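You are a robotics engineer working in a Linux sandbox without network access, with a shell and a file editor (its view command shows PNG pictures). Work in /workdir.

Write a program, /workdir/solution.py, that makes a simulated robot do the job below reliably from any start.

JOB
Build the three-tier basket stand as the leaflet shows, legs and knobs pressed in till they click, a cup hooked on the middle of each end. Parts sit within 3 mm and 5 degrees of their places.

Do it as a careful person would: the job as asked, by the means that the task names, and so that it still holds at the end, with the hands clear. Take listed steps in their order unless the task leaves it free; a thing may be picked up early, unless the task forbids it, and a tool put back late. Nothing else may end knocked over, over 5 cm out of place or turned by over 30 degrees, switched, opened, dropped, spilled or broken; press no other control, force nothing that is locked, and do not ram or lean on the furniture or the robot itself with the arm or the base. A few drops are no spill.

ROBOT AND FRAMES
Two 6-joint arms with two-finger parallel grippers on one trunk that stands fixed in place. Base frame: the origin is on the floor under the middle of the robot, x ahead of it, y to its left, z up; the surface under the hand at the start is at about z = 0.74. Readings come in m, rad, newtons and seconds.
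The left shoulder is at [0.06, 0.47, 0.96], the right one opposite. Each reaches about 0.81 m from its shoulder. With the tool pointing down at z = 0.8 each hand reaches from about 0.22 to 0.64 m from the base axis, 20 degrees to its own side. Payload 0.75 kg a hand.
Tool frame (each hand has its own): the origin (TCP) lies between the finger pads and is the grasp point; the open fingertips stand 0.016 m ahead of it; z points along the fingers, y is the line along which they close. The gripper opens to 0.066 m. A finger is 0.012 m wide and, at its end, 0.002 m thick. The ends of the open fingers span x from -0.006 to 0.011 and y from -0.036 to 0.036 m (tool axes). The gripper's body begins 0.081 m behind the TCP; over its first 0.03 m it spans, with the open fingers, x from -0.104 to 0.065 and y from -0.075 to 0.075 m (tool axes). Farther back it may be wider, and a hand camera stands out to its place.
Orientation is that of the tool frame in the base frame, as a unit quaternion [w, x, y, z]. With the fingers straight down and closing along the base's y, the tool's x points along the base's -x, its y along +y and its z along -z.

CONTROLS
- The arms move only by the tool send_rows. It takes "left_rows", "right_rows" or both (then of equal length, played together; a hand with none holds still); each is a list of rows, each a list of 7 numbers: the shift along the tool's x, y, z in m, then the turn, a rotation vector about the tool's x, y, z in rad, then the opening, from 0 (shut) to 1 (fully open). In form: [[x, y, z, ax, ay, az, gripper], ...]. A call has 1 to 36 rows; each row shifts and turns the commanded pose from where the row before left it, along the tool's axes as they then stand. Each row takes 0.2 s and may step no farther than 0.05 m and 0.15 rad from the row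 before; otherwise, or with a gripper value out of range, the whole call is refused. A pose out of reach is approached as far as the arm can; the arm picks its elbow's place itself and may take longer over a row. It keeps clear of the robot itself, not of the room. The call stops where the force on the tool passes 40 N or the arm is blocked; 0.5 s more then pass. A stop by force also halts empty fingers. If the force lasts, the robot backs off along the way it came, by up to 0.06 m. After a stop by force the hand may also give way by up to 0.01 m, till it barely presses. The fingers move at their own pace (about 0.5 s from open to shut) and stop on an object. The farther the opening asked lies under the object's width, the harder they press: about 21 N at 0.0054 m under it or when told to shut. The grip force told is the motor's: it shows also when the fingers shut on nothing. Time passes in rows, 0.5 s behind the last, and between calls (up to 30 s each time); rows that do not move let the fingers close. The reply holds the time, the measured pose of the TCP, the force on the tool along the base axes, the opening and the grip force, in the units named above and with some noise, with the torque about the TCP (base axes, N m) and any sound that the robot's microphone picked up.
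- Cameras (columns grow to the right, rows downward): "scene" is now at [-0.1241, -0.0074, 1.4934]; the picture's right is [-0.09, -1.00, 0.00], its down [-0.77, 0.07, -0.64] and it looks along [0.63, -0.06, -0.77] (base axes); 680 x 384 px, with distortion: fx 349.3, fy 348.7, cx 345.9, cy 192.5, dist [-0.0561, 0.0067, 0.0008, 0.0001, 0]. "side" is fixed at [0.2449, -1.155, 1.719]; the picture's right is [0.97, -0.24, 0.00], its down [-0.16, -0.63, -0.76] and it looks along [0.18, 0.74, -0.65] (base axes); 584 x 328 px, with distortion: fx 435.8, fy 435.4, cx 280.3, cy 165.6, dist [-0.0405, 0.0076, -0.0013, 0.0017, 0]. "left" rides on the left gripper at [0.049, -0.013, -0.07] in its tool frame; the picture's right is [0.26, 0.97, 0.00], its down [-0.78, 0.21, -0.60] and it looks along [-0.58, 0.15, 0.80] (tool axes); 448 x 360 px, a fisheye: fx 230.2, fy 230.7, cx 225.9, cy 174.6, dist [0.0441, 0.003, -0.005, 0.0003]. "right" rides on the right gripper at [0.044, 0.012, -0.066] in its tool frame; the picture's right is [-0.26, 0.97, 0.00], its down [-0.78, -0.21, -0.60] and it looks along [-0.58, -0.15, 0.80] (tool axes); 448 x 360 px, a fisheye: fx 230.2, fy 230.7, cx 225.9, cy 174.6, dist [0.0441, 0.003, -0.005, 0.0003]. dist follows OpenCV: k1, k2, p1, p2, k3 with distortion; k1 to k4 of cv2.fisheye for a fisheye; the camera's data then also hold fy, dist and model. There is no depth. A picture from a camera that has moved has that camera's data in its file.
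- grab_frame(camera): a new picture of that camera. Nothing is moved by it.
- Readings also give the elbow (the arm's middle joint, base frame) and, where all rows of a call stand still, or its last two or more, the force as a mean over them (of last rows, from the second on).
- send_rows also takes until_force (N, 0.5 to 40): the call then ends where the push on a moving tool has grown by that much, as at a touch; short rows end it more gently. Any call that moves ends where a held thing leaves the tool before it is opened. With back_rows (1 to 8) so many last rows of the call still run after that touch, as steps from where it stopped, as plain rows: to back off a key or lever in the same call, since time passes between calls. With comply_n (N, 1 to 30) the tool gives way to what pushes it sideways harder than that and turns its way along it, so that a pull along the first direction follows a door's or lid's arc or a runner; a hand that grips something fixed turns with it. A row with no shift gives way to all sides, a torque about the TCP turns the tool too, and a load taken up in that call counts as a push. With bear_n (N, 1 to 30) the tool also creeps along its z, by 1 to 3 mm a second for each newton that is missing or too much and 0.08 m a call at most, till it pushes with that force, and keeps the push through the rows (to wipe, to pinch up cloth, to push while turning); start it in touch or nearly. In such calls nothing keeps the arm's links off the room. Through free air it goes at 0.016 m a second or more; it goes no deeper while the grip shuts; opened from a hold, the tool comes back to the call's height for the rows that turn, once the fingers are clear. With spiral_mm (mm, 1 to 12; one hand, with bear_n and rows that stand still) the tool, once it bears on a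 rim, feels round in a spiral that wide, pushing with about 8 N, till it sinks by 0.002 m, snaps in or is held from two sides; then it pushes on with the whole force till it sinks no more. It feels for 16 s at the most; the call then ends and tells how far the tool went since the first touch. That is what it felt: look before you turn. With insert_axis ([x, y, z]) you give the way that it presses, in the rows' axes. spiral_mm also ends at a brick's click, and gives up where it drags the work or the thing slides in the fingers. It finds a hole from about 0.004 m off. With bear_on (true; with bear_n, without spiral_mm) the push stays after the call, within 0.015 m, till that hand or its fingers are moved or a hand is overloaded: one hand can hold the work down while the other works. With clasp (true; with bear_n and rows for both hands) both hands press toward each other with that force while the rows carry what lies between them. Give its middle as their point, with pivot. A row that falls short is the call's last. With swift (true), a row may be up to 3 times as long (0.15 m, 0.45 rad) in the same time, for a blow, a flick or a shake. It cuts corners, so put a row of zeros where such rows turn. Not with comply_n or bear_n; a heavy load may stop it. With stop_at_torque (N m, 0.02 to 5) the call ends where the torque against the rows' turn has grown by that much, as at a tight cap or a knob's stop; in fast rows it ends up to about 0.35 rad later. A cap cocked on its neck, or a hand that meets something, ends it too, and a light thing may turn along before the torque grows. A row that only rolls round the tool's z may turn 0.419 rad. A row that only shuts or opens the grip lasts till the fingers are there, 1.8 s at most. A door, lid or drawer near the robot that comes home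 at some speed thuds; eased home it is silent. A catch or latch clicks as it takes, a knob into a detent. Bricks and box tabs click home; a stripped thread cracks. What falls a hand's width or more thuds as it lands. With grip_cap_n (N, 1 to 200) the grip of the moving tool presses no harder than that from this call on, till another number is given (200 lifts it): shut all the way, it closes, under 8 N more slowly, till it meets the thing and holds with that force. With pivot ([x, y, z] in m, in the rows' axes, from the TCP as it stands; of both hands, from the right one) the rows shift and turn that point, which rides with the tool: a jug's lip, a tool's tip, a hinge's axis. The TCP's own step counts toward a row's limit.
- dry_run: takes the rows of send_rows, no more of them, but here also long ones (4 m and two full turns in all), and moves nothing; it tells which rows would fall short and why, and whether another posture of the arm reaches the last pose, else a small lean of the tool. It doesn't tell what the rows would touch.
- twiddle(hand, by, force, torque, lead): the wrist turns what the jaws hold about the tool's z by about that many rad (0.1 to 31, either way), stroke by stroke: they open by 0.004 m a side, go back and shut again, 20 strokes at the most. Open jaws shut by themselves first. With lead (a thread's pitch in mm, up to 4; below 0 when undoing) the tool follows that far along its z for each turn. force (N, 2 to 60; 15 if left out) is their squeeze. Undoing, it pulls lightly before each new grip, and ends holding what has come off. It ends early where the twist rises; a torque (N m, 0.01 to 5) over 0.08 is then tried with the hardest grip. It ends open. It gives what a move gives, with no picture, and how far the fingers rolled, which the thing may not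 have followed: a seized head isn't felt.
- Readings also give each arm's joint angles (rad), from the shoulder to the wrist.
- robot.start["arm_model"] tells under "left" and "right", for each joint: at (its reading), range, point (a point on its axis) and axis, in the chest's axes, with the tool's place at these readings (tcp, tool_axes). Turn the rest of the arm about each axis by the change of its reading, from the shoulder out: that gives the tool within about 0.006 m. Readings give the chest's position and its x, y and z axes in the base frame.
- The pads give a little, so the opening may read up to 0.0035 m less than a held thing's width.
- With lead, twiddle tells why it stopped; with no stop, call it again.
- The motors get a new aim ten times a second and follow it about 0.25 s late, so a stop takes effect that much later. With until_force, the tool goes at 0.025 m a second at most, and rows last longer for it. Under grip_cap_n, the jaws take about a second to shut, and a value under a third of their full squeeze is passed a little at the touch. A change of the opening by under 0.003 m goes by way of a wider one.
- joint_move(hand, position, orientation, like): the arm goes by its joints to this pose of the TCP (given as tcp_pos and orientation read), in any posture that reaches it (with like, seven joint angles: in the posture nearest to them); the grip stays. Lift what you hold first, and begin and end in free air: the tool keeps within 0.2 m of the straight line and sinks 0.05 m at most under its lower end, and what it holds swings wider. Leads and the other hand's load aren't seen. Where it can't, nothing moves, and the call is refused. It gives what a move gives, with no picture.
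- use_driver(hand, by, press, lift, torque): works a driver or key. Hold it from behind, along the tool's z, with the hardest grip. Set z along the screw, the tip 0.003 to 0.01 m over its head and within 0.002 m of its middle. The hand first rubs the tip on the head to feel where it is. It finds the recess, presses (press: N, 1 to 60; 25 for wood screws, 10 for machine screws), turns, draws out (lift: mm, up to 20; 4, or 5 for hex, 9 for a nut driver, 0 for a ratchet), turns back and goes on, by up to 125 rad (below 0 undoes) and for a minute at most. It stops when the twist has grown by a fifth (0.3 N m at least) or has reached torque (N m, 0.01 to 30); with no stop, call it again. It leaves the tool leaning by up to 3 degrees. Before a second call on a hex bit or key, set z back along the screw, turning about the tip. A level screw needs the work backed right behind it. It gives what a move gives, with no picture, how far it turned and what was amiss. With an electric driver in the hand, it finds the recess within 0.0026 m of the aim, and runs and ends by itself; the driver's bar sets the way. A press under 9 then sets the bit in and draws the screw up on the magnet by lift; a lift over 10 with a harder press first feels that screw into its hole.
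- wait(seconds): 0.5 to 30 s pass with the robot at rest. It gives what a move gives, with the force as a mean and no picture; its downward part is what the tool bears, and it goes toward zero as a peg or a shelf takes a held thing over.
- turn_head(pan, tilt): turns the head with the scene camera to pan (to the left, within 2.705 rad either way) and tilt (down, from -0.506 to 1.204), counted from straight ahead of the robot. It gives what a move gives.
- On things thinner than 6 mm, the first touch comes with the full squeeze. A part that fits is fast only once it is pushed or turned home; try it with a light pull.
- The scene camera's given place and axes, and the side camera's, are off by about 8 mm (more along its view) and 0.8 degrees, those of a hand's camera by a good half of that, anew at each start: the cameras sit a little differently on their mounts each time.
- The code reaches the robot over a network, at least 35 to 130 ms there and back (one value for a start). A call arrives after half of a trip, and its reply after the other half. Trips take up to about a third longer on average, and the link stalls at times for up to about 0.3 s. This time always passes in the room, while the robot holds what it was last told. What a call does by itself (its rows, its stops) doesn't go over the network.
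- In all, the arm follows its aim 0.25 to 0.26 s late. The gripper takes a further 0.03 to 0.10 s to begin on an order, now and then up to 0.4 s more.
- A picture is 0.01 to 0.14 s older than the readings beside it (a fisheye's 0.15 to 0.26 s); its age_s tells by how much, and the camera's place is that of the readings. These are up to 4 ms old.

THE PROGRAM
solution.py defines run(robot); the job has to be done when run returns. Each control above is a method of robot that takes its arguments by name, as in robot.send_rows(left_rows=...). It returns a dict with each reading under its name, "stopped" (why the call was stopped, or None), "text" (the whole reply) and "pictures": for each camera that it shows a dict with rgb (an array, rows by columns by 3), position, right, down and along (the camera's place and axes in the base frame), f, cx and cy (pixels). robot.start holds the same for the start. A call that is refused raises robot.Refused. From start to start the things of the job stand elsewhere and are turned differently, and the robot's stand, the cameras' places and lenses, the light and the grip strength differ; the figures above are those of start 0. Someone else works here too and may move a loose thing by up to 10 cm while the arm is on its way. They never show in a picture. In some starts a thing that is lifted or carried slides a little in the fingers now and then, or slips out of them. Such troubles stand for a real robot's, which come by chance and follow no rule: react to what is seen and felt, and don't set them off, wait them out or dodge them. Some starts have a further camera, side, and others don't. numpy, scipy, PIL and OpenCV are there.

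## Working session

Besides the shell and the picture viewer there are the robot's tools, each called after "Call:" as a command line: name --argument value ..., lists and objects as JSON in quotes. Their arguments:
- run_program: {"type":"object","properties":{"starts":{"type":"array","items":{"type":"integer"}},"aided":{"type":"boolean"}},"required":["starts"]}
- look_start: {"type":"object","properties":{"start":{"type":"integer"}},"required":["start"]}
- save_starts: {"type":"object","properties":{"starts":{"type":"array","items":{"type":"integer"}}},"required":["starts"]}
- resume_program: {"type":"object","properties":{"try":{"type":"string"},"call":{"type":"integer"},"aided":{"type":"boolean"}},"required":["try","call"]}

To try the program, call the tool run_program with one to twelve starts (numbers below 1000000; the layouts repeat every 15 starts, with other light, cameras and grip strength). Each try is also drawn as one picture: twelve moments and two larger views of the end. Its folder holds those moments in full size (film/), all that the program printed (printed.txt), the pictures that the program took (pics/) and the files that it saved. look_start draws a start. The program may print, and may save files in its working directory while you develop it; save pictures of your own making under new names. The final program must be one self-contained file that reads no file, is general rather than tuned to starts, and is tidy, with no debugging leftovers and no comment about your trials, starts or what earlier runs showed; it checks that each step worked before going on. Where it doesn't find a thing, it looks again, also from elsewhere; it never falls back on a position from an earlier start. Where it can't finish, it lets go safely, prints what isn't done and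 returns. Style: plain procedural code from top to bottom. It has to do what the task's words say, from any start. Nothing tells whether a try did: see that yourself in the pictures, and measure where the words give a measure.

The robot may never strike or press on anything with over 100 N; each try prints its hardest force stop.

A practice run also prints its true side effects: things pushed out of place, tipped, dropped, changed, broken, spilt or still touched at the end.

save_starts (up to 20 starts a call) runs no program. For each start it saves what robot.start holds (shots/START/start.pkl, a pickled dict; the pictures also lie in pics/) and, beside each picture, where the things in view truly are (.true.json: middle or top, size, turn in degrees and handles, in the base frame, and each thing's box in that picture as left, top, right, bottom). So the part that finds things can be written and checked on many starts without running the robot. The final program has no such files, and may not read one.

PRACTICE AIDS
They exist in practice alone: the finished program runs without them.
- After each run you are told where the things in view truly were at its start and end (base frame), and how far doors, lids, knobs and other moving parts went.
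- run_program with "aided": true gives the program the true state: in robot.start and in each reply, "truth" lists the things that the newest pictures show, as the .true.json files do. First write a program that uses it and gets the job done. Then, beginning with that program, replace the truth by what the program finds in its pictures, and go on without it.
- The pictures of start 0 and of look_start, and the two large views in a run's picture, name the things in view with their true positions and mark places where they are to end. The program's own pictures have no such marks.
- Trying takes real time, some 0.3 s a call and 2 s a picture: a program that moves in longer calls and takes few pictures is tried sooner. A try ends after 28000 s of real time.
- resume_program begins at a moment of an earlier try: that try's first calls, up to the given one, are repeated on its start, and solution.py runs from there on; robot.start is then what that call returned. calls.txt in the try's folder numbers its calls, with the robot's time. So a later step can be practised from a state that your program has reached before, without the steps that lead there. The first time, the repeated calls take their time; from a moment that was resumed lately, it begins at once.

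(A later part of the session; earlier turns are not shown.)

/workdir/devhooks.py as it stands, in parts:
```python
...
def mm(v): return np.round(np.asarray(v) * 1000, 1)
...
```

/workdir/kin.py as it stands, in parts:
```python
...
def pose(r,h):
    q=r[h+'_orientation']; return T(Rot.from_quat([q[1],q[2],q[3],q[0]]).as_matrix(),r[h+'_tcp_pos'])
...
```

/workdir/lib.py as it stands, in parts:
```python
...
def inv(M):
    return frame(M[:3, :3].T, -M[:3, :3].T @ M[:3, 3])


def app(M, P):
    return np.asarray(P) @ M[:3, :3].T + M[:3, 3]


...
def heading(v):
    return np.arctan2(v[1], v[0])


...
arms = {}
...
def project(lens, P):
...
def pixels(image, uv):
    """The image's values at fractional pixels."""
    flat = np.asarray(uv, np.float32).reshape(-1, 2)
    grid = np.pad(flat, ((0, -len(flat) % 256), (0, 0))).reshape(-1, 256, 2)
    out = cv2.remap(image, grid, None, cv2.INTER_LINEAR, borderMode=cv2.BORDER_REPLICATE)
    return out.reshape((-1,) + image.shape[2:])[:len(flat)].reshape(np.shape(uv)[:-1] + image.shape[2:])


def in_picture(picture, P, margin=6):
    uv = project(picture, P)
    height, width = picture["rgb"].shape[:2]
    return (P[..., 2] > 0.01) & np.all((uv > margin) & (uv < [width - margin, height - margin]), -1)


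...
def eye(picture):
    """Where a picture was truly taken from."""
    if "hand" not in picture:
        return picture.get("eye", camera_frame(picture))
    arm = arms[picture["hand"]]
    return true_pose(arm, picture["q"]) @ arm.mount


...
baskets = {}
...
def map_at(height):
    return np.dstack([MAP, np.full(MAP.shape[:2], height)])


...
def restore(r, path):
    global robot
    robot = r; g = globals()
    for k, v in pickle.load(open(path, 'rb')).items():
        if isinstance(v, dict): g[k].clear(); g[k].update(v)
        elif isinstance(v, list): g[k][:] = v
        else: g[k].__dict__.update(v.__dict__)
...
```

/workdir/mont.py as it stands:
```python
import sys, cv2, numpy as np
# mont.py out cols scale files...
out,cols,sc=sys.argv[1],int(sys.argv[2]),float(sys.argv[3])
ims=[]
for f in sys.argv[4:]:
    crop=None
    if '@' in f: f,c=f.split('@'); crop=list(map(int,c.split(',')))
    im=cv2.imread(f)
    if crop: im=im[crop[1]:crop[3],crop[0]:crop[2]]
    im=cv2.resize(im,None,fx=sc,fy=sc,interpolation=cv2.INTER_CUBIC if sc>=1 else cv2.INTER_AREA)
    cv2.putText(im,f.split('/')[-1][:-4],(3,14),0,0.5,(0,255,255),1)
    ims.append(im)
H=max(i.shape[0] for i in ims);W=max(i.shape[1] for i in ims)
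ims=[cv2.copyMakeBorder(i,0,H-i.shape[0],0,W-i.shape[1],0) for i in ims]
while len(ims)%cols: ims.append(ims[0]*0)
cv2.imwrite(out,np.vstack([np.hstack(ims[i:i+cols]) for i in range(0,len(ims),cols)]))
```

Call:
run_program --starts '[8,10,11,12,13,14]' --aided true

```text
start 8: the program ran to its end; ended at 113 s after 71 calls; force stops 0; side effects: none; picture: runs/024_start8/film.png
truly, at the start (base frame, m): yellow tier basket middle [0.366, 0.145, 0.766], turned -172.0 degrees; green tier basket middle [0.332, -0.436, 0.766], turned 95.0 degrees; hook-on cup middle [0.543, -0.534, 0.771], turned -113.0 degrees; hook-on cup middle [0.376, 0.295, 0.762], turned 26.0 degrees; push-in leg middle [0.515, -0.015, 0.793], turned -90.0 degrees; push-in leg middle [0.515, 0.032, 0.793], turned -90.0 degrees; push-in leg middle [0.515, 0.079, 0.793], turned -90.0 degrees; push-in leg middle [0.515, 0.126, 0.793], turned -90.0 degrees; push-in leg middle [0.515, -0.305, 0.793], turned -90.0 degrees; push-in leg middle [0.515, -0.352, 0.793], turned -90.0 degrees; push-in leg middle [0.515, -0.399, 0.793], turned -90.0 degrees; push-in leg middle [0.515, -0.446, 0.793], turned -90.0 degrees; corner knob middle [0.472, 0.005, 0.764], turned -109.0 degrees; corner knob middle [0.33, -0.254, 0.764], turned 85.0 degrees; corner knob middle [0.278, -0.162, 0.764], turned 61.0 degrees; corner knob middle [0.353, -0.11, 0.764], turned 56.0 degrees
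truly, at the end (base frame, m): yellow tier basket middle [0.366, 0.145, 0.766], turned -172.0 degrees; green tier basket middle [0.332, -0.436, 0.766], turned 95.0 degrees; hook-on cup middle [0.543, -0.534, 0.771], turned -113.0 degrees; hook-on cup middle [0.376, 0.295, 0.762], turned 26.0 degrees; push-in leg middle [0.515, -0.015, 0.793], turned -90.0 degrees; push-in leg middle [0.515, 0.032, 0.793], turned -90.0 degrees; push-in leg middle [0.515, 0.079, 0.793], turned -90.0 degrees; push-in leg middle [0.515, 0.126, 0.793], turned -90.0 degrees; push-in leg middle [0.515, -0.305, 0.793], turned -90.0 degrees; push-in leg middle [0.515, -0.352, 0.793], turned -90.0 degrees; push-in leg middle [0.515, -0.399, 0.793], turned -90.0 degrees; push-in leg middle [0.515, -0.446, 0.793], turned -90.0 degrees; corner knob middle [0.472, 0.005, 0.764], turned -109.0 degrees; corner knob middle [0.33, -0.254, 0.764], turned 85.0 degrees; corner knob middle [0.278, -0.162, 0.764], turned 61.0 degrees; corner knob middle [0.353, -0.11, 0.764], turned 56.0 degrees
31 [1.6 3.7 3.7 4.6]
31 [1.7 3.1 3.7 4.5]
28 [('pink', array([ -3. ,  23.7, -24. ])), ('yellow', array([-14.3,   8.1, -15.4])), ('green', array([  4.4,  26.5, -13.1]))]
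[-1.   0.2 -0.7  1.5  0.1 -3. ] [ 0.   0.2 -0.1 -1.8 -3.   0. ]
[-0.4  0.  -0.2  1.7 -2.6  4.1] [ 0.  -0.2  0.1 -5.7 -1.2  0. ]
CHECKPOINT cal call 71 t 113.0

start 10: the program ran to its end; ended at 111 s after 71 calls; force stops 0; side effects: none; picture: runs/024_start10/film.png
truly, at the start (base frame, m): yellow tier basket middle [0.356, 0.213, 0.766], turned -97.0 degrees; green tier basket middle [0.401, -0.415, 0.766], turned 8.0 degrees; hook-on cup middle [0.709, -0.417, 0.762], turned 124.0 degrees; hook-on cup middle [0.524, 0.237, 0.771], turned -65.0 degrees; push-in leg middle [0.565, 0.035, 0.793], turned -90.0 degrees; push-in leg middle [0.565, 0.082, 0.793], turned -90.0 degrees; push-in leg middle [0.565, 0.129, 0.793], turned -90.0 degrees; push-in leg middle [0.565, 0.176, 0.793], turned -90.0 degrees; push-in leg middle [0.565, -0.255, 0.793], turned -90.0 degrees; push-in leg middle [0.565, -0.302, 0.793], turned -90.0 degrees; push-in leg middle [0.565, -0.349, 0.793], turned -90.0 degrees; push-in leg middle [0.565, -0.396, 0.793], turned -90.0 degrees; corner knob middle [0.464, -0.25, 0.764], turned 123.0 degrees; corner knob middle [0.375, 0.068, 0.764], turned -136.0 degrees; corner knob middle [0.304, -0.036, 0.755], turned -62.0 degrees; corner knob middle [0.443, 0.081, 0.764], turned -171.0 degrees
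truly, at the end (base frame, m): yellow tier basket middle [0.356, 0.213, 0.766], turned -97.0 degrees; green tier basket middle [0.401, -0.415, 0.766], turned 8.0 degrees; hook-on cup middle [0.709, -0.417, 0.762], turned 124.0 degrees; hook-on cup middle [0.524, 0.237, 0.771], turned -65.0 degrees; push-in leg middle [0.565, 0.035, 0.793], turned -90.0 degrees; push-in leg middle [0.565, 0.082, 0.793], turned -90.0 degrees; push-in leg middle [0.565, 0.129, 0.793], turned -90.0 degrees; push-in leg middle [0.565, 0.176, 0.793], turned -90.0 degrees; push-in leg middle [0.565, -0.255, 0.793], turned -90.0 degrees; push-in leg middle [0.565, -0.302, 0.793], turned -90.0 degrees; push-in leg middle [0.565, -0.349, 0.793], turned -90.0 degrees; push-in leg middle [0.565, -0.396, 0.793], turned -90.0 degrees; corner knob middle [0.464, -0.25, 0.764], turned 123.0 degrees; corner knob middle [0.375, 0.068, 0.764], turned -136.0 degrees; corner knob middle [0.304, -0.036, 0.755], turned -62.0 degrees; corner knob middle [0.443, 0.081, 0.764], turned -171.0 degrees
27 [1.8 4.2 4.8 5. ]
28 [1.8 4.2 4.8 5. ]
28 [('pink', array([ 2.8,  0.1, -4.8])), ('yellow', array([12.3, -0.2, -7.9])), ('green', array([ -2.5,   5.2, -10.4]))]
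[-0.6 -0.3 -0.   0.9 -0.8  1.9] [ 0.   0.  -0.1  2.3 -2.2  0. ]
[-0.3  0.4 -0.5  1.5 -1.7 -1.5] [ 0.  -0.3 -0.  -3.1 -3.5  0. ]
CHECKPOINT cal call 71 t 111.3

start 11: the program ran to its end; ended at 108 s after 71 calls; force stops 0; side effects: none; picture: runs/024_start11/film.png
truly, at the start (base frame, m): yellow tier basket middle [0.41, 0.145, 0.766], turned -90.0 degrees; green tier basket middle [0.403, -0.34, 0.766], turned 97.0 degrees; hook-on cup middle [0.541, -0.474, 0.771], turned 38.0 degrees; hook-on cup middle [0.524, 0.29, 0.768], turned -17.0 degrees; push-in leg middle [0.565, 0.035, 0.793], turned -90.0 degrees; push-in leg middle [0.565, 0.082, 0.793], turned -90.0 degrees; push-in leg middle [0.565, 0.129, 0.793], turned -90.0 degrees; push-in leg middle [0.565, 0.176, 0.793], turned -90.0 degrees; push-in leg middle [0.565, -0.255, 0.793], turned -90.0 degrees; push-in leg middle [0.565, -0.302, 0.793], turned -90.0 degrees; push-in leg middle [0.565, -0.349, 0.793], turned -90.0 degrees; push-in leg middle [0.565, -0.396, 0.793], turned -90.0 degrees; corner knob middle [0.287, 0.069, 0.755], turned 90.0 degrees; corner knob middle [0.526, -0.326, 0.764], turned -80.0 degrees; corner knob middle [0.301, 0.102, 0.755], turned 169.0 degrees; corner knob middle [0.317, -0.156, 0.764], turned -178.0 degrees
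truly, at the end (base frame, m): yellow tier basket middle [0.41, 0.145, 0.766], turned -90.0 degrees; green tier basket middle [0.403, -0.34, 0.766], turned 97.0 degrees; hook-on cup middle [0.541, -0.474, 0.771], turned 38.0 degrees; hook-on cup middle [0.524, 0.29, 0.768], turned -17.0 degrees; push-in leg middle [0.565, 0.035, 0.793], turned -90.0 degrees; push-in leg middle [0.565, 0.082, 0.793], turned -90.0 degrees; push-in leg middle [0.565, 0.129, 0.793], turned -90.0 degrees; push-in leg middle [0.565, 0.176, 0.793], turned -90.0 degrees; push-in leg middle [0.565, -0.255, 0.793], turned -90.0 degrees; push-in leg middle [0.565, -0.302, 0.793], turned -90.0 degrees; push-in leg middle [0.565, -0.349, 0.793], turned -90.0 degrees; push-in leg middle [0.565, -0.396, 0.793], turned -90.0 degrees; corner knob middle [0.287, 0.069, 0.755], turned 90.0 degrees; corner knob middle [0.526, -0.326, 0.764], turned -80.0 degrees; corner knob middle [0.301, 0.102, 0.755], turned 169.0 degrees; corner knob middle [0.317, -0.156, 0.764], turned -178.0 degrees
35 [ 2.   5.2  6.  25. ]
35 [2.  4.7 4.7 6.5]
28 [('pink', array([-5.1,  6.2,  4.5])), ('yellow', array([-2.1,  5.9,  1.6])), ('green', array([-2.8,  3.2,  1.3]))]
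[-0.3 -0.5  0.3  0.7 -0.6 -1.8] [ 0.   0.1  0.   0.6 -4.2  0. ]
[-1.4  0.1 -0.4  3.4  0.6  1.2] [ 0.  -0.3 -0.  -5.9 -2.7  0. ]
CHECKPOINT cal call 71 t 107.9

start 12: the program ran to its end; ended at 111 s after 71 calls; force stops 0; side effects: none; picture: runs/024_start12/film.png
truly, at the start (base frame, m): yellow tier basket middle [0.408, 0.111, 0.766], turned -170.0 degrees; green tier basket middle [0.434, -0.406, 0.766], turned 82.0 degrees; hook-on cup middle [0.583, -0.502, 0.769], turned -85.0 degrees; hook-on cup middle [0.594, 0.251, 0.771], turned -140.0 degrees; push-in leg middle [0.565, 0.035, 0.793], turned -90.0 degrees; push-in leg middle [0.565, 0.082, 0.793], turned -90.0 degrees; push-in leg middle [0.565, 0.129, 0.793], turned -90.0 degrees; push-in leg middle [0.565, 0.176, 0.793], turned -90.0 degrees; push-in leg middle [0.565, -0.255, 0.793], turned -90.0 degrees; push-in leg middle [0.565, -0.302, 0.793], turned -90.0 degrees; push-in leg middle [0.565, -0.349, 0.793], turned -90.0 degrees; push-in leg middle [0.565, -0.396, 0.793], turned -90.0 degrees; corner knob middle [0.397, -0.185, 0.764], turned -163.0 degrees; corner knob middle [0.39, -0.266, 0.764], turned 129.0 degrees; corner knob middle [0.444, -0.246, 0.764], turned -91.0 degrees; corner knob middle [0.392, -0.099, 0.764], turned 98.0 degrees
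truly, at the end (base frame, m): yellow tier basket middle [0.408, 0.111, 0.766], turned -170.0 degrees; green tier basket middle [0.434, -0.406, 0.766], turned 82.0 degrees; hook-on cup middle [0.583, -0.502, 0.769], turned -85.0 degrees; hook-on cup middle [0.594, 0.251, 0.771], turned -140.0 degrees; push-in leg middle [0.565, 0.035, 0.793], turned -90.0 degrees; push-in leg middle [0.565, 0.082, 0.793], turned -90.0 degrees; push-in leg middle [0.565, 0.129, 0.793], turned -90.0 degrees; push-in leg middle [0.565, 0.176, 0.793], turned -90.0 degrees; push-in leg middle [0.565, -0.255, 0.793], turned -90.0 degrees; push-in leg middle [0.565, -0.302, 0.793], turned -90.0 degrees; push-in leg middle [0.565, -0.349, 0.793], turned -90.0 degrees; push-in leg middle [0.565, -0.396, 0.793], turned -90.0 degrees; corner knob middle [0.397, -0.185, 0.764], turned -163.0 degrees; corner knob middle [0.39, -0.266, 0.764], turned 129.0 degrees; corner knob middle [0.444, -0.246, 0.764], turned -91.0 degrees; corner knob middle [0.392, -0.099, 0.764], turned 98.0 degrees
34 [1.9 3.8 4.2 4.3]
34 [1.9 3.8 4.2 4.3]
28 [('pink', array([-0.8,  5.3, -1.5])), ('yellow', array([-6. ,  2. ,  6.1])), ('green', array([-1.7,  3.1, -0.8]))]
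[ 0.1  0.3 -0.3 -1.1  1.7  0.7] [ 0.  -0.1 -0.   4.4 -6.4  0. ]
[-0.3  0.2 -0.   1.   0.3 -1.3] [ 0.  -0.1 -0.1 -4.7 -2.5  0. ]
CHECKPOINT cal call 71 t 110.8

start 13: the program ran to its end; ended at 112 s after 71 calls; force stops 0; side effects: none; picture: runs/024_start13/film.png
truly, at the start (base frame, m): yellow tier basket middle [0.35, 0.224, 0.766], turned 77.0 degrees; green tier basket middle [0.367, -0.376, 0.766], turned 88.0 degrees; hook-on cup middle [0.58, -0.388, 0.768], turned 71.0 degrees; hook-on cup middle [0.334, 0.051, 0.771], turned 79.0 degrees; push-in leg middle [0.515, 0.085, 0.793], turned -90.0 degrees; push-in leg middle [0.515, 0.132, 0.793], turned -90.0 degrees; push-in leg middle [0.515, 0.179, 0.793], turned -90.0 degrees; push-in leg middle [0.515, 0.226, 0.793], turned -90.0 degrees; push-in leg middle [0.515, -0.205, 0.793], turned -90.0 degrees; push-in leg middle [0.515, -0.252, 0.793], turned -90.0 degrees; push-in leg middle [0.515, -0.299, 0.793], turned -90.0 degrees; push-in leg middle [0.515, -0.346, 0.793], turned -90.0 degrees; corner knob middle [0.351, -0.04, 0.764], turned 127.0 degrees; corner knob middle [0.246, -0.226, 0.755], turned 84.0 degrees; corner knob middle [0.25, -0.267, 0.755], turned 85.0 degrees; corner knob middle [0.27, -0.182, 0.764], turned -80.0 degrees
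truly, at the end (base frame, m): yellow tier basket middle [0.35, 0.224, 0.766], turned 77.0 degrees; green tier basket middle [0.367, -0.376, 0.766], turned 88.0 degrees; hook-on cup middle [0.58, -0.388, 0.768], turned 71.0 degrees; hook-on cup middle [0.334, 0.051, 0.771], turned 79.0 degrees; push-in leg middle [0.515, 0.085, 0.793], turned -90.0 degrees; push-in leg middle [0.515, 0.132, 0.793], turned -90.0 degrees; push-in leg middle [0.515, 0.179, 0.793], turned -90.0 degrees; push-in leg middle [0.515, 0.226, 0.793], turned -90.0 degrees; push-in leg middle [0.515, -0.205, 0.793], turned -90.0 degrees; push-in leg middle [0.515, -0.252, 0.793], turned -90.0 degrees; push-in leg middle [0.515, -0.299, 0.793], turned -90.0 degrees; push-in leg middle [0.515, -0.346, 0.793], turned -90.0 degrees; corner knob middle [0.351, -0.04, 0.764], turned 127.0 degrees; corner knob middle [0.246, -0.226, 0.755], turned 84.0 degrees; corner knob middle [0.25, -0.267, 0.755], turned 85.0 degrees; corner knob middle [0.27, -0.182, 0.764], turned -80.0 degrees
27 [1.6 3.3 3.5 6. ]
27 [1.6 3.3 3.5 6. ]
28 [('pink', array([-2. ,  7.2, -3.5])), ('yellow', array([ 5.2,  6.4, -2.3])), ('green', array([-4.8,  9.4,  8. ]))]
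[-0.3  0.2 -0.  -0.2  0.4 -2.1] [ 0.  -0.  -0.2 -1.1 -5.4  0. ]
[ 0.   0.   0.2  0.4 -0.7 -4.1] [ 0.  -0.4 -0.2 -2.3 -1.2  0. ]
CHECKPOINT cal call 71 t 111.5

start 14: the program ran to its end; ended at 109 s after 71 calls; force stops 0; side effects: none; picture: runs/024_start14/film.png
truly, at the start (base frame, m): yellow tier basket middle [0.423, 0.171, 0.766], turned -104.0 degrees; green tier basket middle [0.429, -0.396, 0.766], turned 105.0 degrees; hook-on cup middle [0.66, -0.56, 0.762], turned 134.0 degrees; hook-on cup middle [0.596, 0.289, 0.768], turned 150.0 degrees; push-in leg middle [0.565, 0.035, 0.793], turned -90.0 degrees; push-in leg middle [0.565, 0.082, 0.793], turned -90.0 degrees; push-in leg middle [0.565, 0.129, 0.793], turned -90.0 degrees; push-in leg middle [0.565, 0.176, 0.793], turned -90.0 degrees; push-in leg middle [0.565, -0.255, 0.793], turned -90.0 degrees; push-in leg middle [0.565, -0.302, 0.793], turned -90.0 degrees; push-in leg middle [0.565, -0.349, 0.793], turned -90.0 degrees; push-in leg middle [0.565, -0.396, 0.793], turned -90.0 degrees; corner knob middle [0.599, -0.129, 0.764], turned 146.0 degrees; corner knob middle [0.312, -0.233, 0.764], turned -170.0 degrees; corner knob middle [0.358, 0.023, 0.764], turned 45.0 degrees; corner knob middle [0.293, -0.337, 0.755], turned -116.0 degrees
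truly, at the end (base frame, m): yellow tier basket middle [0.423, 0.171, 0.766], turned -104.0 degrees; green tier basket middle [0.429, -0.396, 0.766], turned 105.0 degrees; hook-on cup middle [0.66, -0.56, 0.762], turned 134.0 degrees; hook-on cup middle [0.596, 0.289, 0.768], turned 150.0 degrees; push-in leg middle [0.565, 0.035, 0.793], turned -90.0 degrees; push-in leg middle [0.565, 0.082, 0.793], turned -90.0 degrees; push-in leg middle [0.565, 0.129, 0.793], turned -90.0 degrees; push-in leg middle [0.565, 0.176, 0.793], turned -90.0 degrees; push-in leg middle [0.565, -0.255, 0.793], turned -90.0 degrees; push-in leg middle [0.565, -0.302, 0.793], turned -90.0 degrees; push-in leg middle [0.565, -0.349, 0.793], turned -90.0 degrees; push-in leg middle [0.565, -0.396, 0.793], turned -90.0 degrees; corner knob middle [0.599, -0.129, 0.764], turned 146.0 degrees; corner knob middle [0.312, -0.233, 0.764], turned -170.0 degrees; corner knob middle [0.358, 0.023, 0.764], turned 45.0 degrees; corner knob middle [0.293, -0.337, 0.755], turned -116.0 degrees
31 [1.9 3.9 4.5 9.3]
33 [2.  4.2 4.5 9.3]
28 [('pink', array([-12.1, -11.8,  -1.6])), ('yellow', array([  2.1, -13.2,  -7.3])), ('green', array([-16.4,  -4.9,  -4.4]))]
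[-0.7  0.1  0.   1.4  0.7 -1. ] [ 0.  -0.1 -0.1  0.1 -6.   0. ]
[-0.3  0.3  0.1  1.1 -0.6 -2.8] [ 0.  -0.1  0.  -1.8 -1.7  0. ]
CHECKPOINT cal call 71 t 108.5
```

```bash
cd /workdir && python3 mont.py tmp/m.png 4 1 $(ls runs/023_start1/pics/*_left.png | tail -n +2 | head -12)
```

```text
(no output)
```

View /workdir/tmp/m.png

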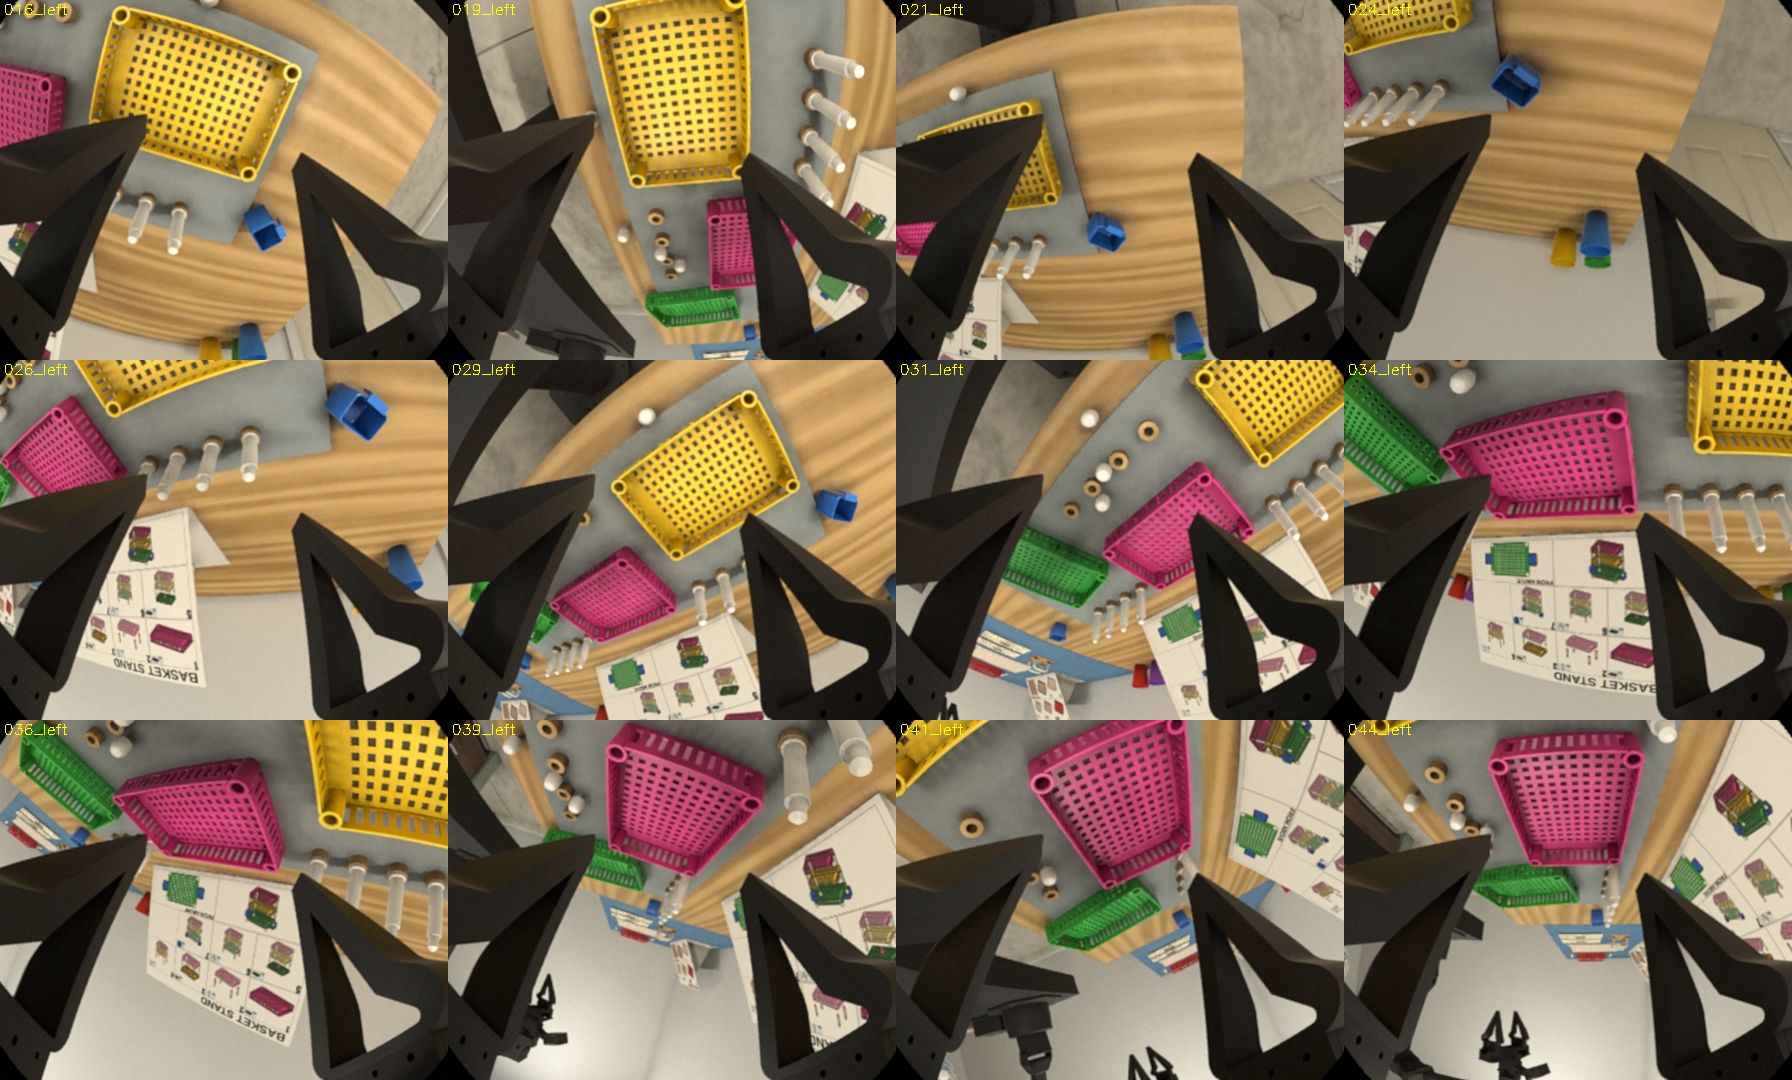

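```bash
cd /workdir
cat > off.py <<'E'
import lib,pickle,glob,json
from lib import *
def folder(n): return sorted(glob.glob(f'/workdir/runs/02[234]_start{n}'))[0]
def load(n):
    f=folder(n); restore(None,f+'/ck_cal.pkl'); return pickle.load(open(f+'/pics.pkl','rb'))
def alltruth(pics):
    T={}
    for p in pics:
        for t in p['truth'] or []: T[(t['name'],tuple(t['centre']))]=t
    return list(T.values())
E
cat > t1.py <<'E'
from off import *
import time,warnings
warnings.simplefilter('ignore')
def visible(p,P):
    arm=arms[p['hand']]
    C=app(inv(eye(p)),P); uv=project(p,C)
    g=cv2.GaussianBlur(p['rgb'].max(2),(0,0),1.5)
    dark=cv2.dilate((g<0.4*np.percentile(g,70)).astype(np.uint8),np.ones((7,7)))
    return uv,in_picture(p,C)&(pixels(dark,uv)==0)&(np.linalg.norm(C,axis=-1)<0.5)
ims=[]
for n in range(15):
    pics=load(n); row=[]
    t0=time.time()
    P=map_at(0.762); S=[]
    for p in pics:
        uv,ok=visible(p,P); c=pixels(p['rgb'],uv).astype(np.float32); c[~ok]=np.nan; S.append(c)
    M=np.nan_to_num(np.nanmedian(S,0)).astype(np.uint8)[::-1,::-1]
    cv2.imwrite(f'tmp/map{n}.png',M[...,::-1]); print(n,time.time()-t0)
print(pics[0]['truth'][0], pics[0].keys())
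E
python3 t1.py; python3 mont.py tmp/m.png 3 0.85 $(for i in $(seq 0 14); do echo tmp/map$i.png; done)
```

```text
0 1.7794902324676514
1 1.394249677658081
2 1.6686015129089355
3 1.7749249935150146
4 1.4029369354248047
5 1.3444488048553467
6 1.597891092300415
7 1.3597416877746582
8 1.557042121887207
9 1.700524091720581
10 1.3972642421722412
11 1.4283390045166016
12 1.8716721534729004
13 1.6950945854187012
14 1.8288419246673584
{'name': 'yellow tier basket', 'centre': [0.423, 0.171, 0.766], 'size': [0.201, 0.141, 0.035], 'yaw': -104.0, 'tilt': 0, 'foot_top_z': [0.749, 0.784]} dict_keys(['position', 'right', 'down', 'along', 'f', 'cx', 'cy', 'fy', 'dist', 'model', 'age_s', 'rgb', 'hand', 'q', 'opening', 'call', 'truth'])
```

View /workdir/tmp/m.png

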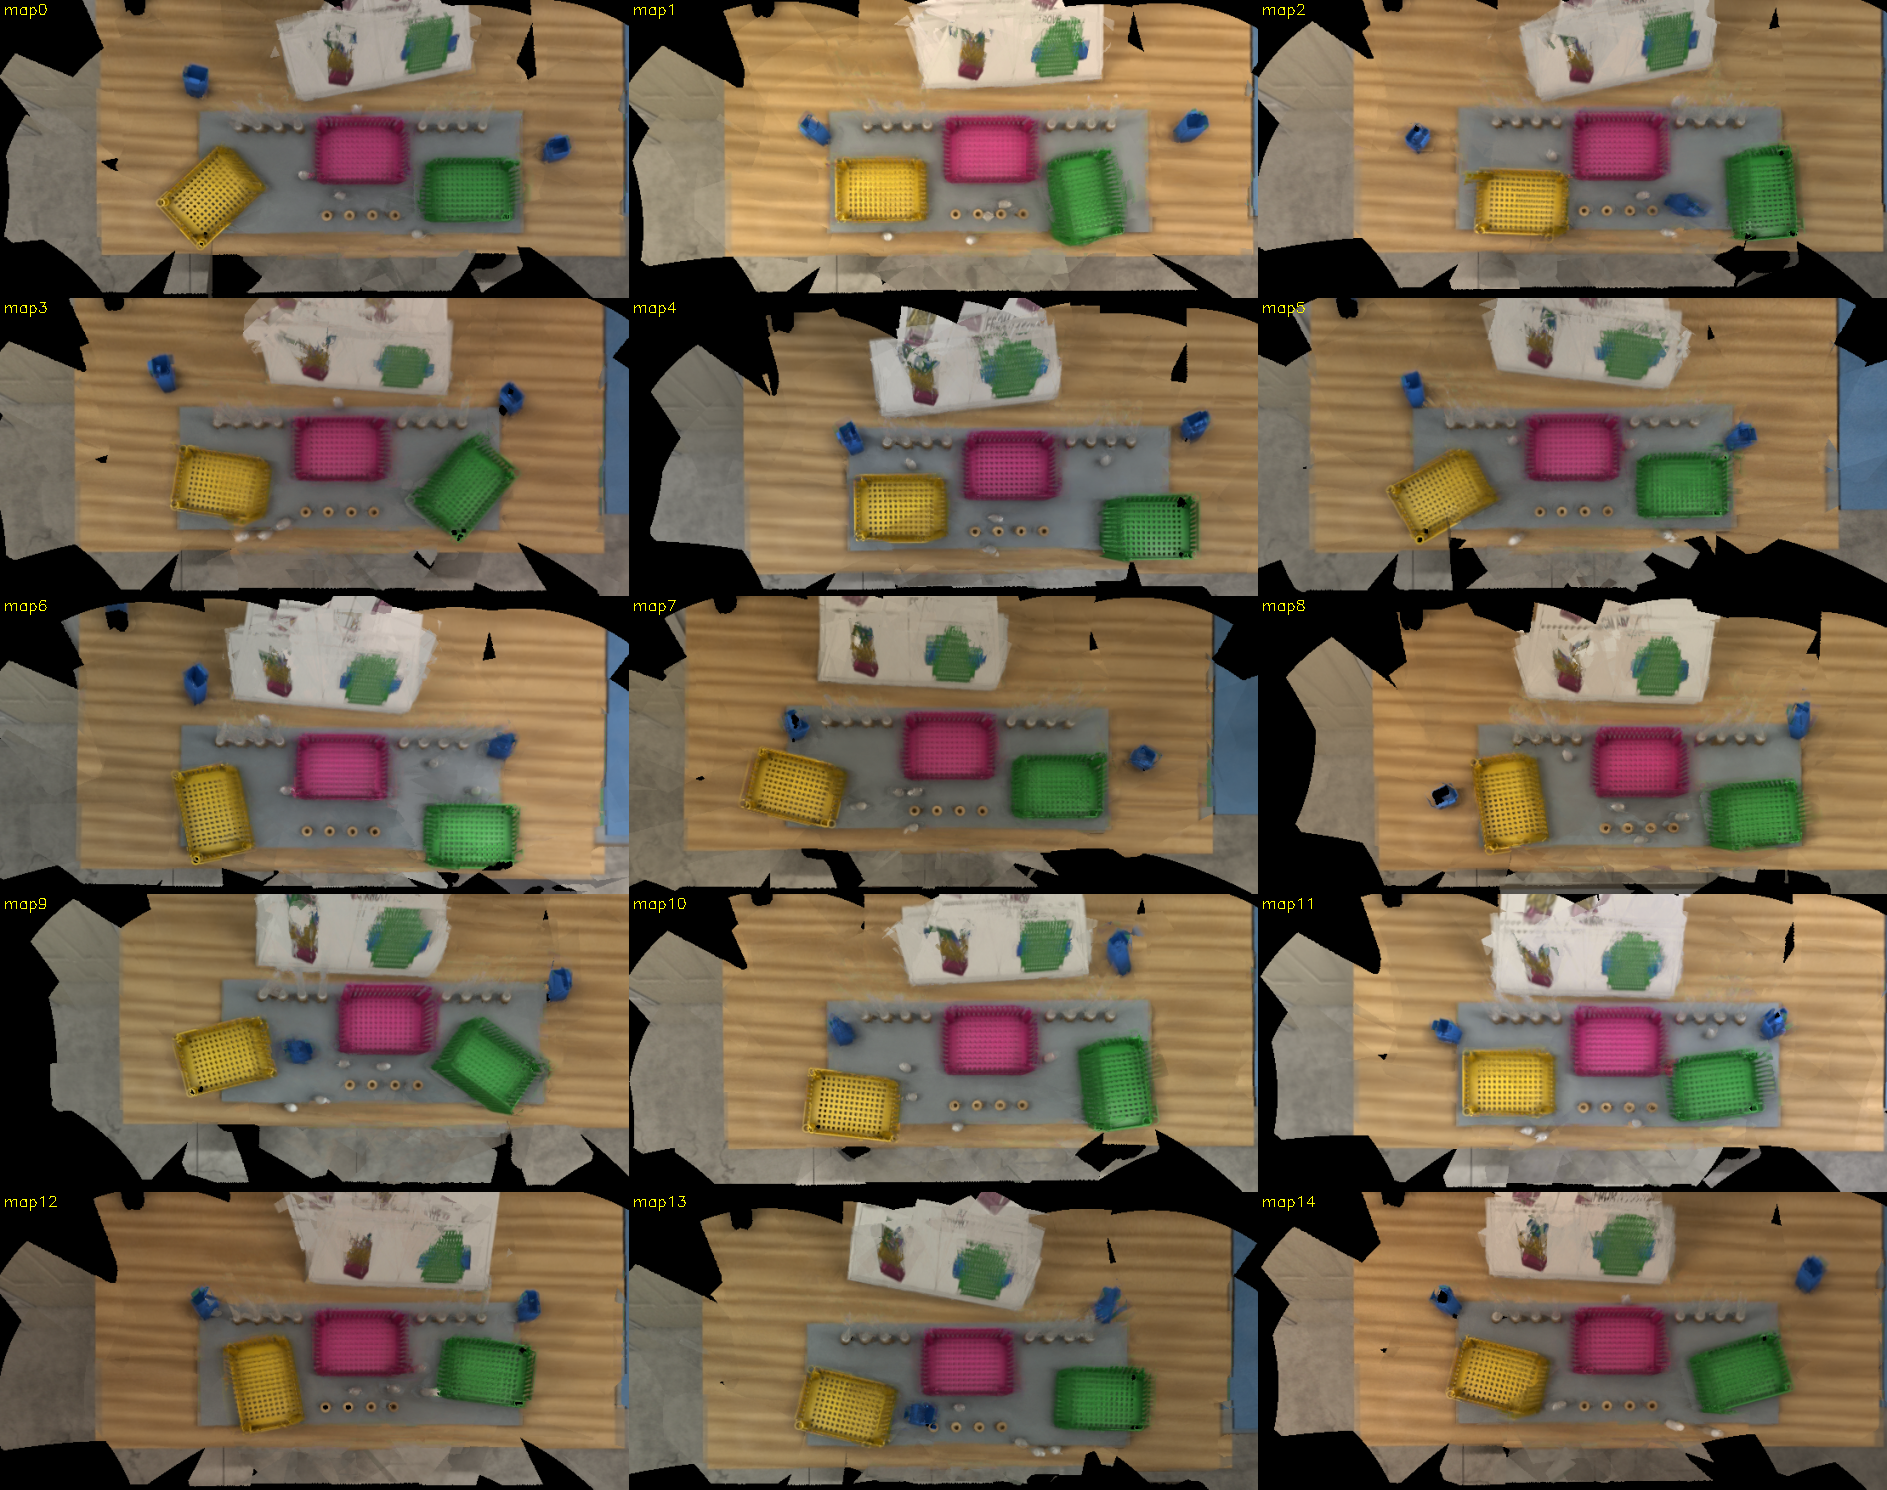

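```bash
cd /workdir && ls runs/; ls runs/012*/pics | grep png | tr '\n' ' '; echo; ls runs/016*/pics | grep png | tr '\n' ' '; echo; ls runs/021*/pics | grep png | tr '\n' ' '; cat exp10.py | head -60
```

```text
002_start0
003_start0
004_start0
004_start1
005_start1
005_start2
006_start3
007_start0
008_start0
008_start9
009_start0
010_start0
011_start0
012_start0
013_start0
014_start0
015_start0
016_start0
017_start0
018_start0
019_start0
019_start9
020_start0
021_start0
022_start0
022_start7
022_start9
023_start1
023_start2
023_start3
023_start4
023_start5
023_start6
024_start10
024_start11
024_start12
024_start13
024_start14
024_start8
072_right.png 079_right.png 086_right.png 094_right.png 097_right.png 105_right.png 110_right.png 117_right.png 122_left.png 129_left.png 136_left.png 143_left.png 148_right.png 155_right.png 160_right.png 169_right.png 
215_right.png 217_right.png 219_right.png 221_right.png 224_right.png 226_right.png 229_right.png 235_right.png 240_right.png 250_right.png 
216_right.png 219_right.png 227_right.png 229_right.png 234_right.png 238_right.png 242_right.png 244_right.png 247_right.png 255_right.png 257_right.png 263_right.png 267_right.png 271_right.png 273_right.png def test(r):
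    r=Tap(r); begin(r); a=arms['right']; rng=np.random.default_rng(0)
    q=ik(a,frame(pointing(0.3,0.2),[0.55,-0.3,0.98])); send(a,[q],0.2,rest=1)
    def J(): return np.array(DEV.reply['right_joint angles'])[[0,1,3,4,5,6]]
    def jm(c):
        M=fk(a,c); x,y,z,w=Rotation.from_matrix(M[:3,:3]).as_quat(); note(robot.joint_move(hand='right',position=M[:3,3].tolist(),orientation=[w,x,y,z],like=np.insert(c,2,0).tolist())); a.command=c
    d=np.array([.03,.05,.04,.03,.03,.03]); out={}
    for mode in('rows','rest','joint','zero','slow'):
        E=[]
        for k in range(16):
            c=q+d*(k%2) if mode!='zero' else a.command
            if mode=='joint': jm(c)
            elif mode=='zero': note(robot.send_rows(right_rows=[[0.0]*6+[1.0]]))
            elif mode=='slow': send(a,[c],0.025)
            else: send(a,[c],0.1,rest=4 if mode=='rest' else 0)
            if mode!='zero': note(robot.wait(seconds=0.5))
            E.append(np.r_[c-J(),np.array(DEV.reply['right_tcp_pos'])-fk(a,c)[:3,3]])
        E=np.array(E); print(mode,mm(E[2::2].mean(0)),mm(E[1::2].mean(0)),'sd',mm(E[2::2].std(0)),mm(E[1::2].std(0)))
        if mode=='rows': print(mm(E[1::2]))
```

```bash
cd /workdir && python3 mont.py tmp/m.png 4 1.05 runs/012_start0/pics/{072_right,079_right,086_right,094_right,122_left,129_left,136_left,143_left}.png runs/016_start0/pics/{215,217,219,221}_right.png runs/021_start0/pics/{216,219,229,234}_right.png
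```

```text
(no output)
```

View /workdir/tmp/m.png

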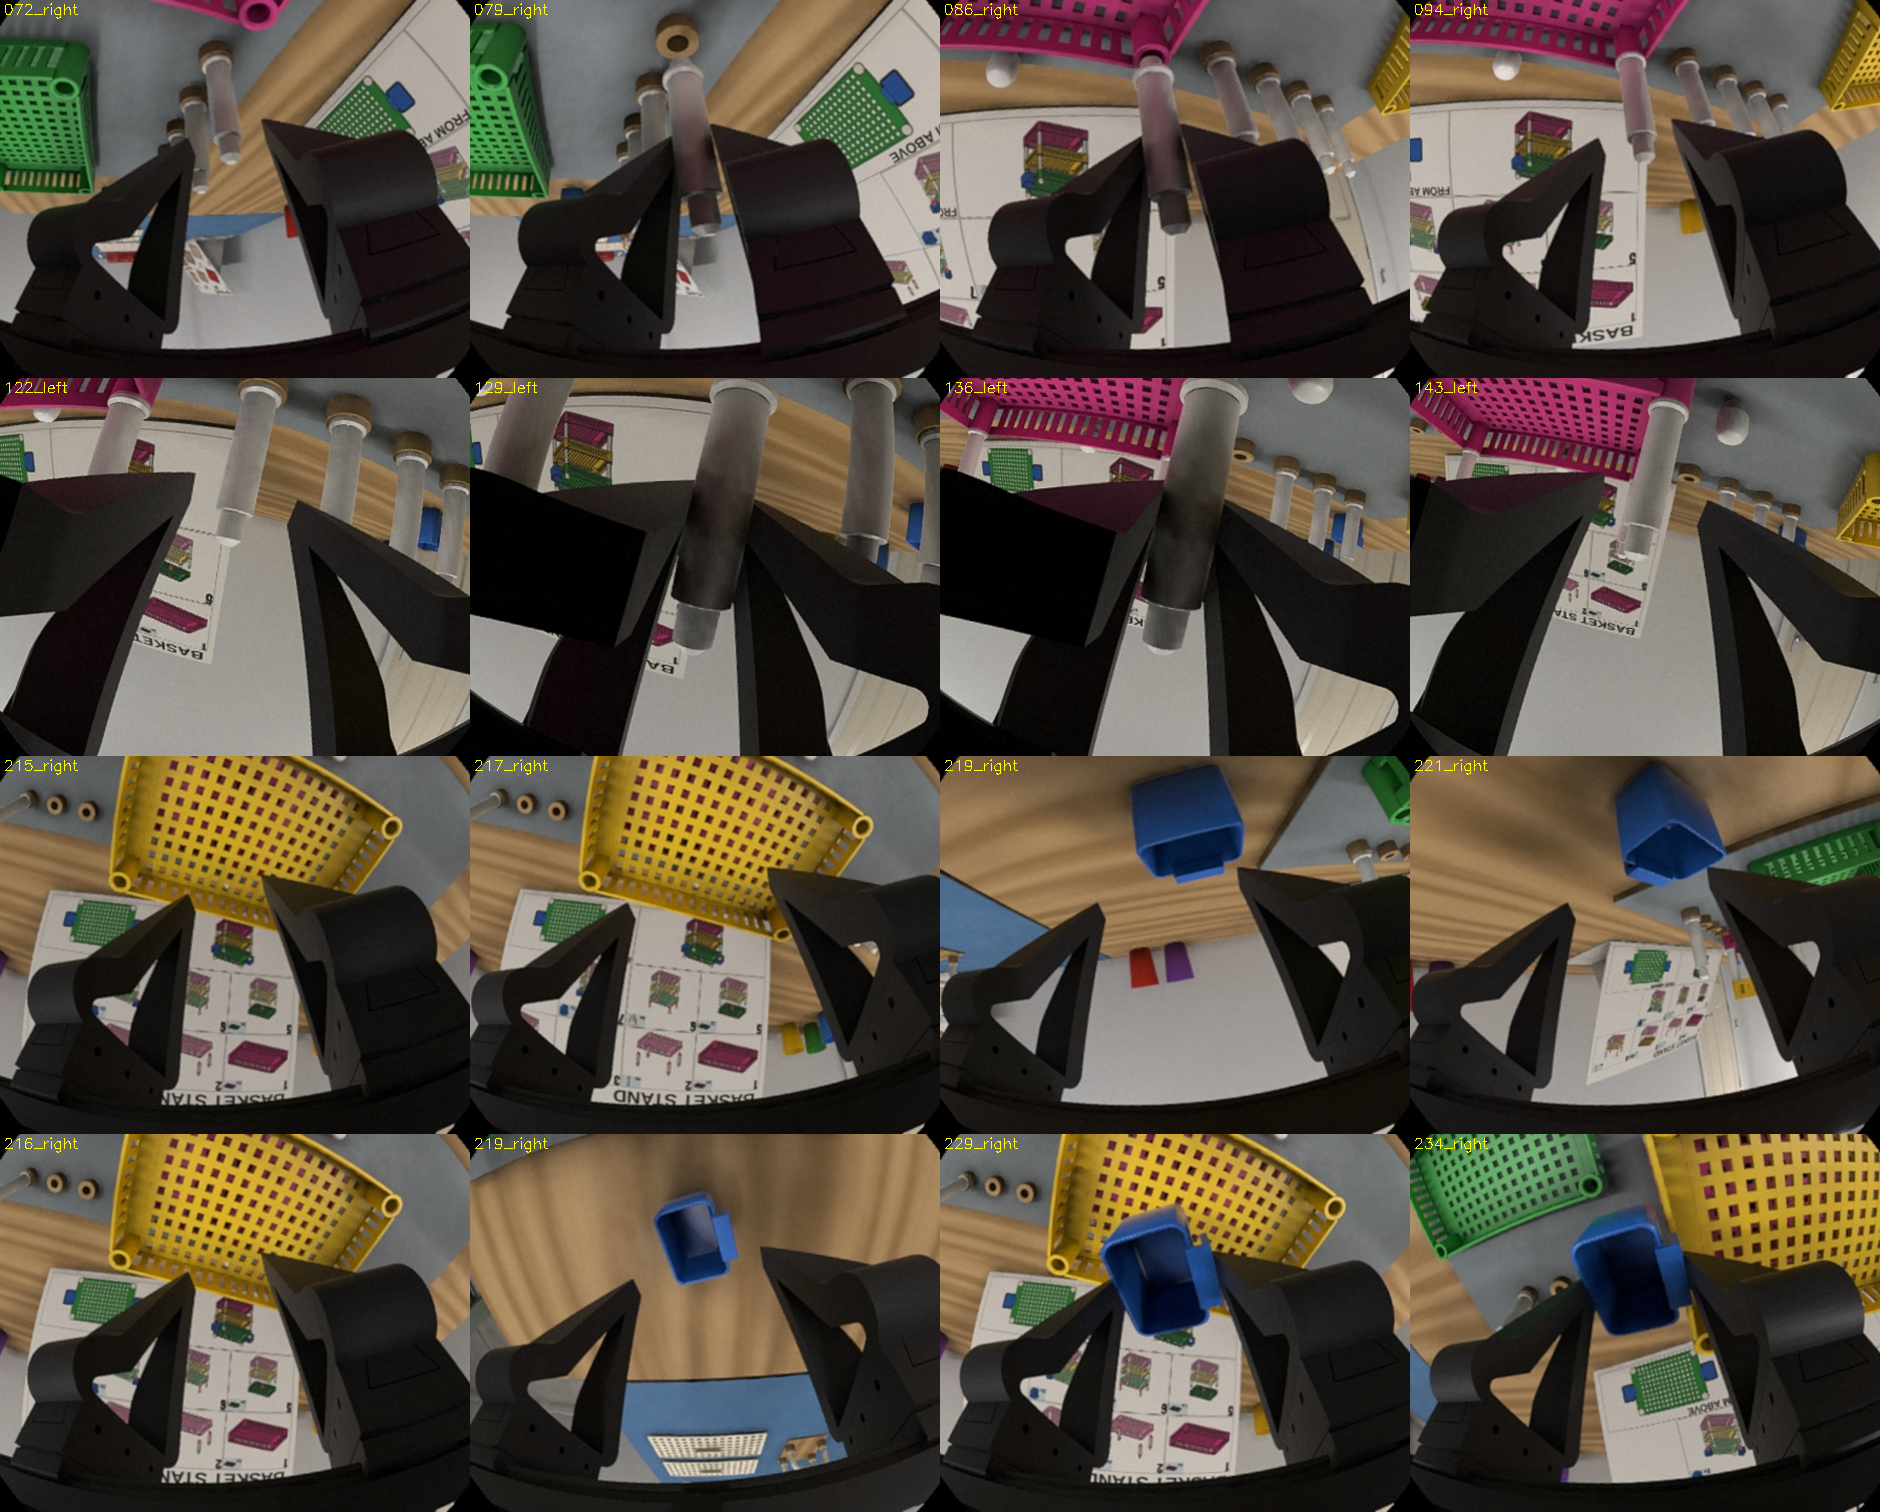

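```bash
cd /workdir && cat > t2.py <<'E'
from off import *
# zoomed side views of a holder, knob and leg, to fix profiles
pics=load(1); T=alltruth(pics)
k=[t for t in T if 'knob' in t['name']]; print(k[0])
ims=[]
for c in ([0.35,-0.04+0.0,0.757],[0.303,0.129,0.755],[0.565,0.035,0.77]):
    c=np.array(c)
    for p in sorted([p for p in pics if in_picture(p,app(inv(eye(p)),c),30)],key=lambda p:np.linalg.norm(eye(p)[:3,3]-c))[:5]:
        uv=project(p,app(inv(eye(p)),c)); ims.append(cv2.resize(cv2.getRectSubPix(p['rgb'],(70,70),tuple(map(float,uv))),None,fx=5,fy=5,interpolation=cv2.INTER_CUBIC))
while len(ims)%5: ims.append(ims[0]*0)
cv2.imwrite('tmp/m.png',np.vstack([np.hstack(ims[i:i+5]) for i in range(0,len(ims),5)])[...,::-1])
for n in range(15):
    pics=load(n); print(n,[mm(b.pose[:3,3]) for b in baskets.values()][0], np.degrees(heading(baskets['pink'].pose[:3,0])).round(1),[(mm(b.pose[:2,3]-np.array([t for t in alltruth(pics) if c in t['name']][0]['centre'][:2]))) for c,b in baskets.items() if c!='pink'])
E
python3 t2.py
```

```text
{'name': 'corner knob', 'centre': [0.35, -0.105, 0.764], 'size': [0.02, 0.02, 0.03], 'yaw': 98.0, 'tilt': 0, 'foot_top_z': [0.749, 0.779]}
0 [ 497.6 -109.3  747.1] 90.2 [array([-2.9,  0.8]), array([-1.8, -1.1])]
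1 [ 500.6 -109.4  746.8] 90.2 [array([-1. ,  1.7]), array([ 1.8, -0.6])]
2 [ 508.3 -109.1  748.9] 89.9 [array([7.7, 1.7]), array([ 9.3, -0.6])]
3 [500.8 -60.8 748.9] 89.9 [array([0.8, 0.1]), array([ 0.2, -1.1])]
4 [ 455.5 -155.7  749.7] 90.3 [array([2.6, 4.3]), array([6.5, 2.3])]
5 [501.6  -2.2 747.6] 90.5 [array([1.1, 8.5]), array([4.1, 5.8])]
6 [450.4 -64.8 747.6] 89.4 [array([ 3.9, -3.2]), array([-2.4, -3.9])]
7 [499.  -13.6 747.5] 89.7 [array([ 1.2, -2.2]), array([-2.5, -4.5])]
8 [ 458.7 -157.3  749.5] 90.3 [array([5.7, 1.7]), array([9.6, 1.5])]
9 [ 554.6 -165.3  747.2] 89.7 [array([ 6.8, -4.3]), array([ 3.4, -5.7])]
10 [ 507.1 -106.8  749.5] 90.3 [array([5. , 1.7]), array([8.4, 1.7])]
11 [ 502.3 -108.9  750.6] 89.7 [array([1.9, 2.1]), array([1.1, 0.6])]
12 [ 498.3 -107.2  748.2] 90.1 [array([-2.8,  3.6]), array([-1.3,  1.6])]
13 [451.1 -57.  749. ] 90.2 [array([-0.4,  2.8]), array([2. , 1.9])]
14 [ 501.2 -108.9  747.7] 90.1 [array([-0.5,  1.5]), array([1.5, 0.3])]
```

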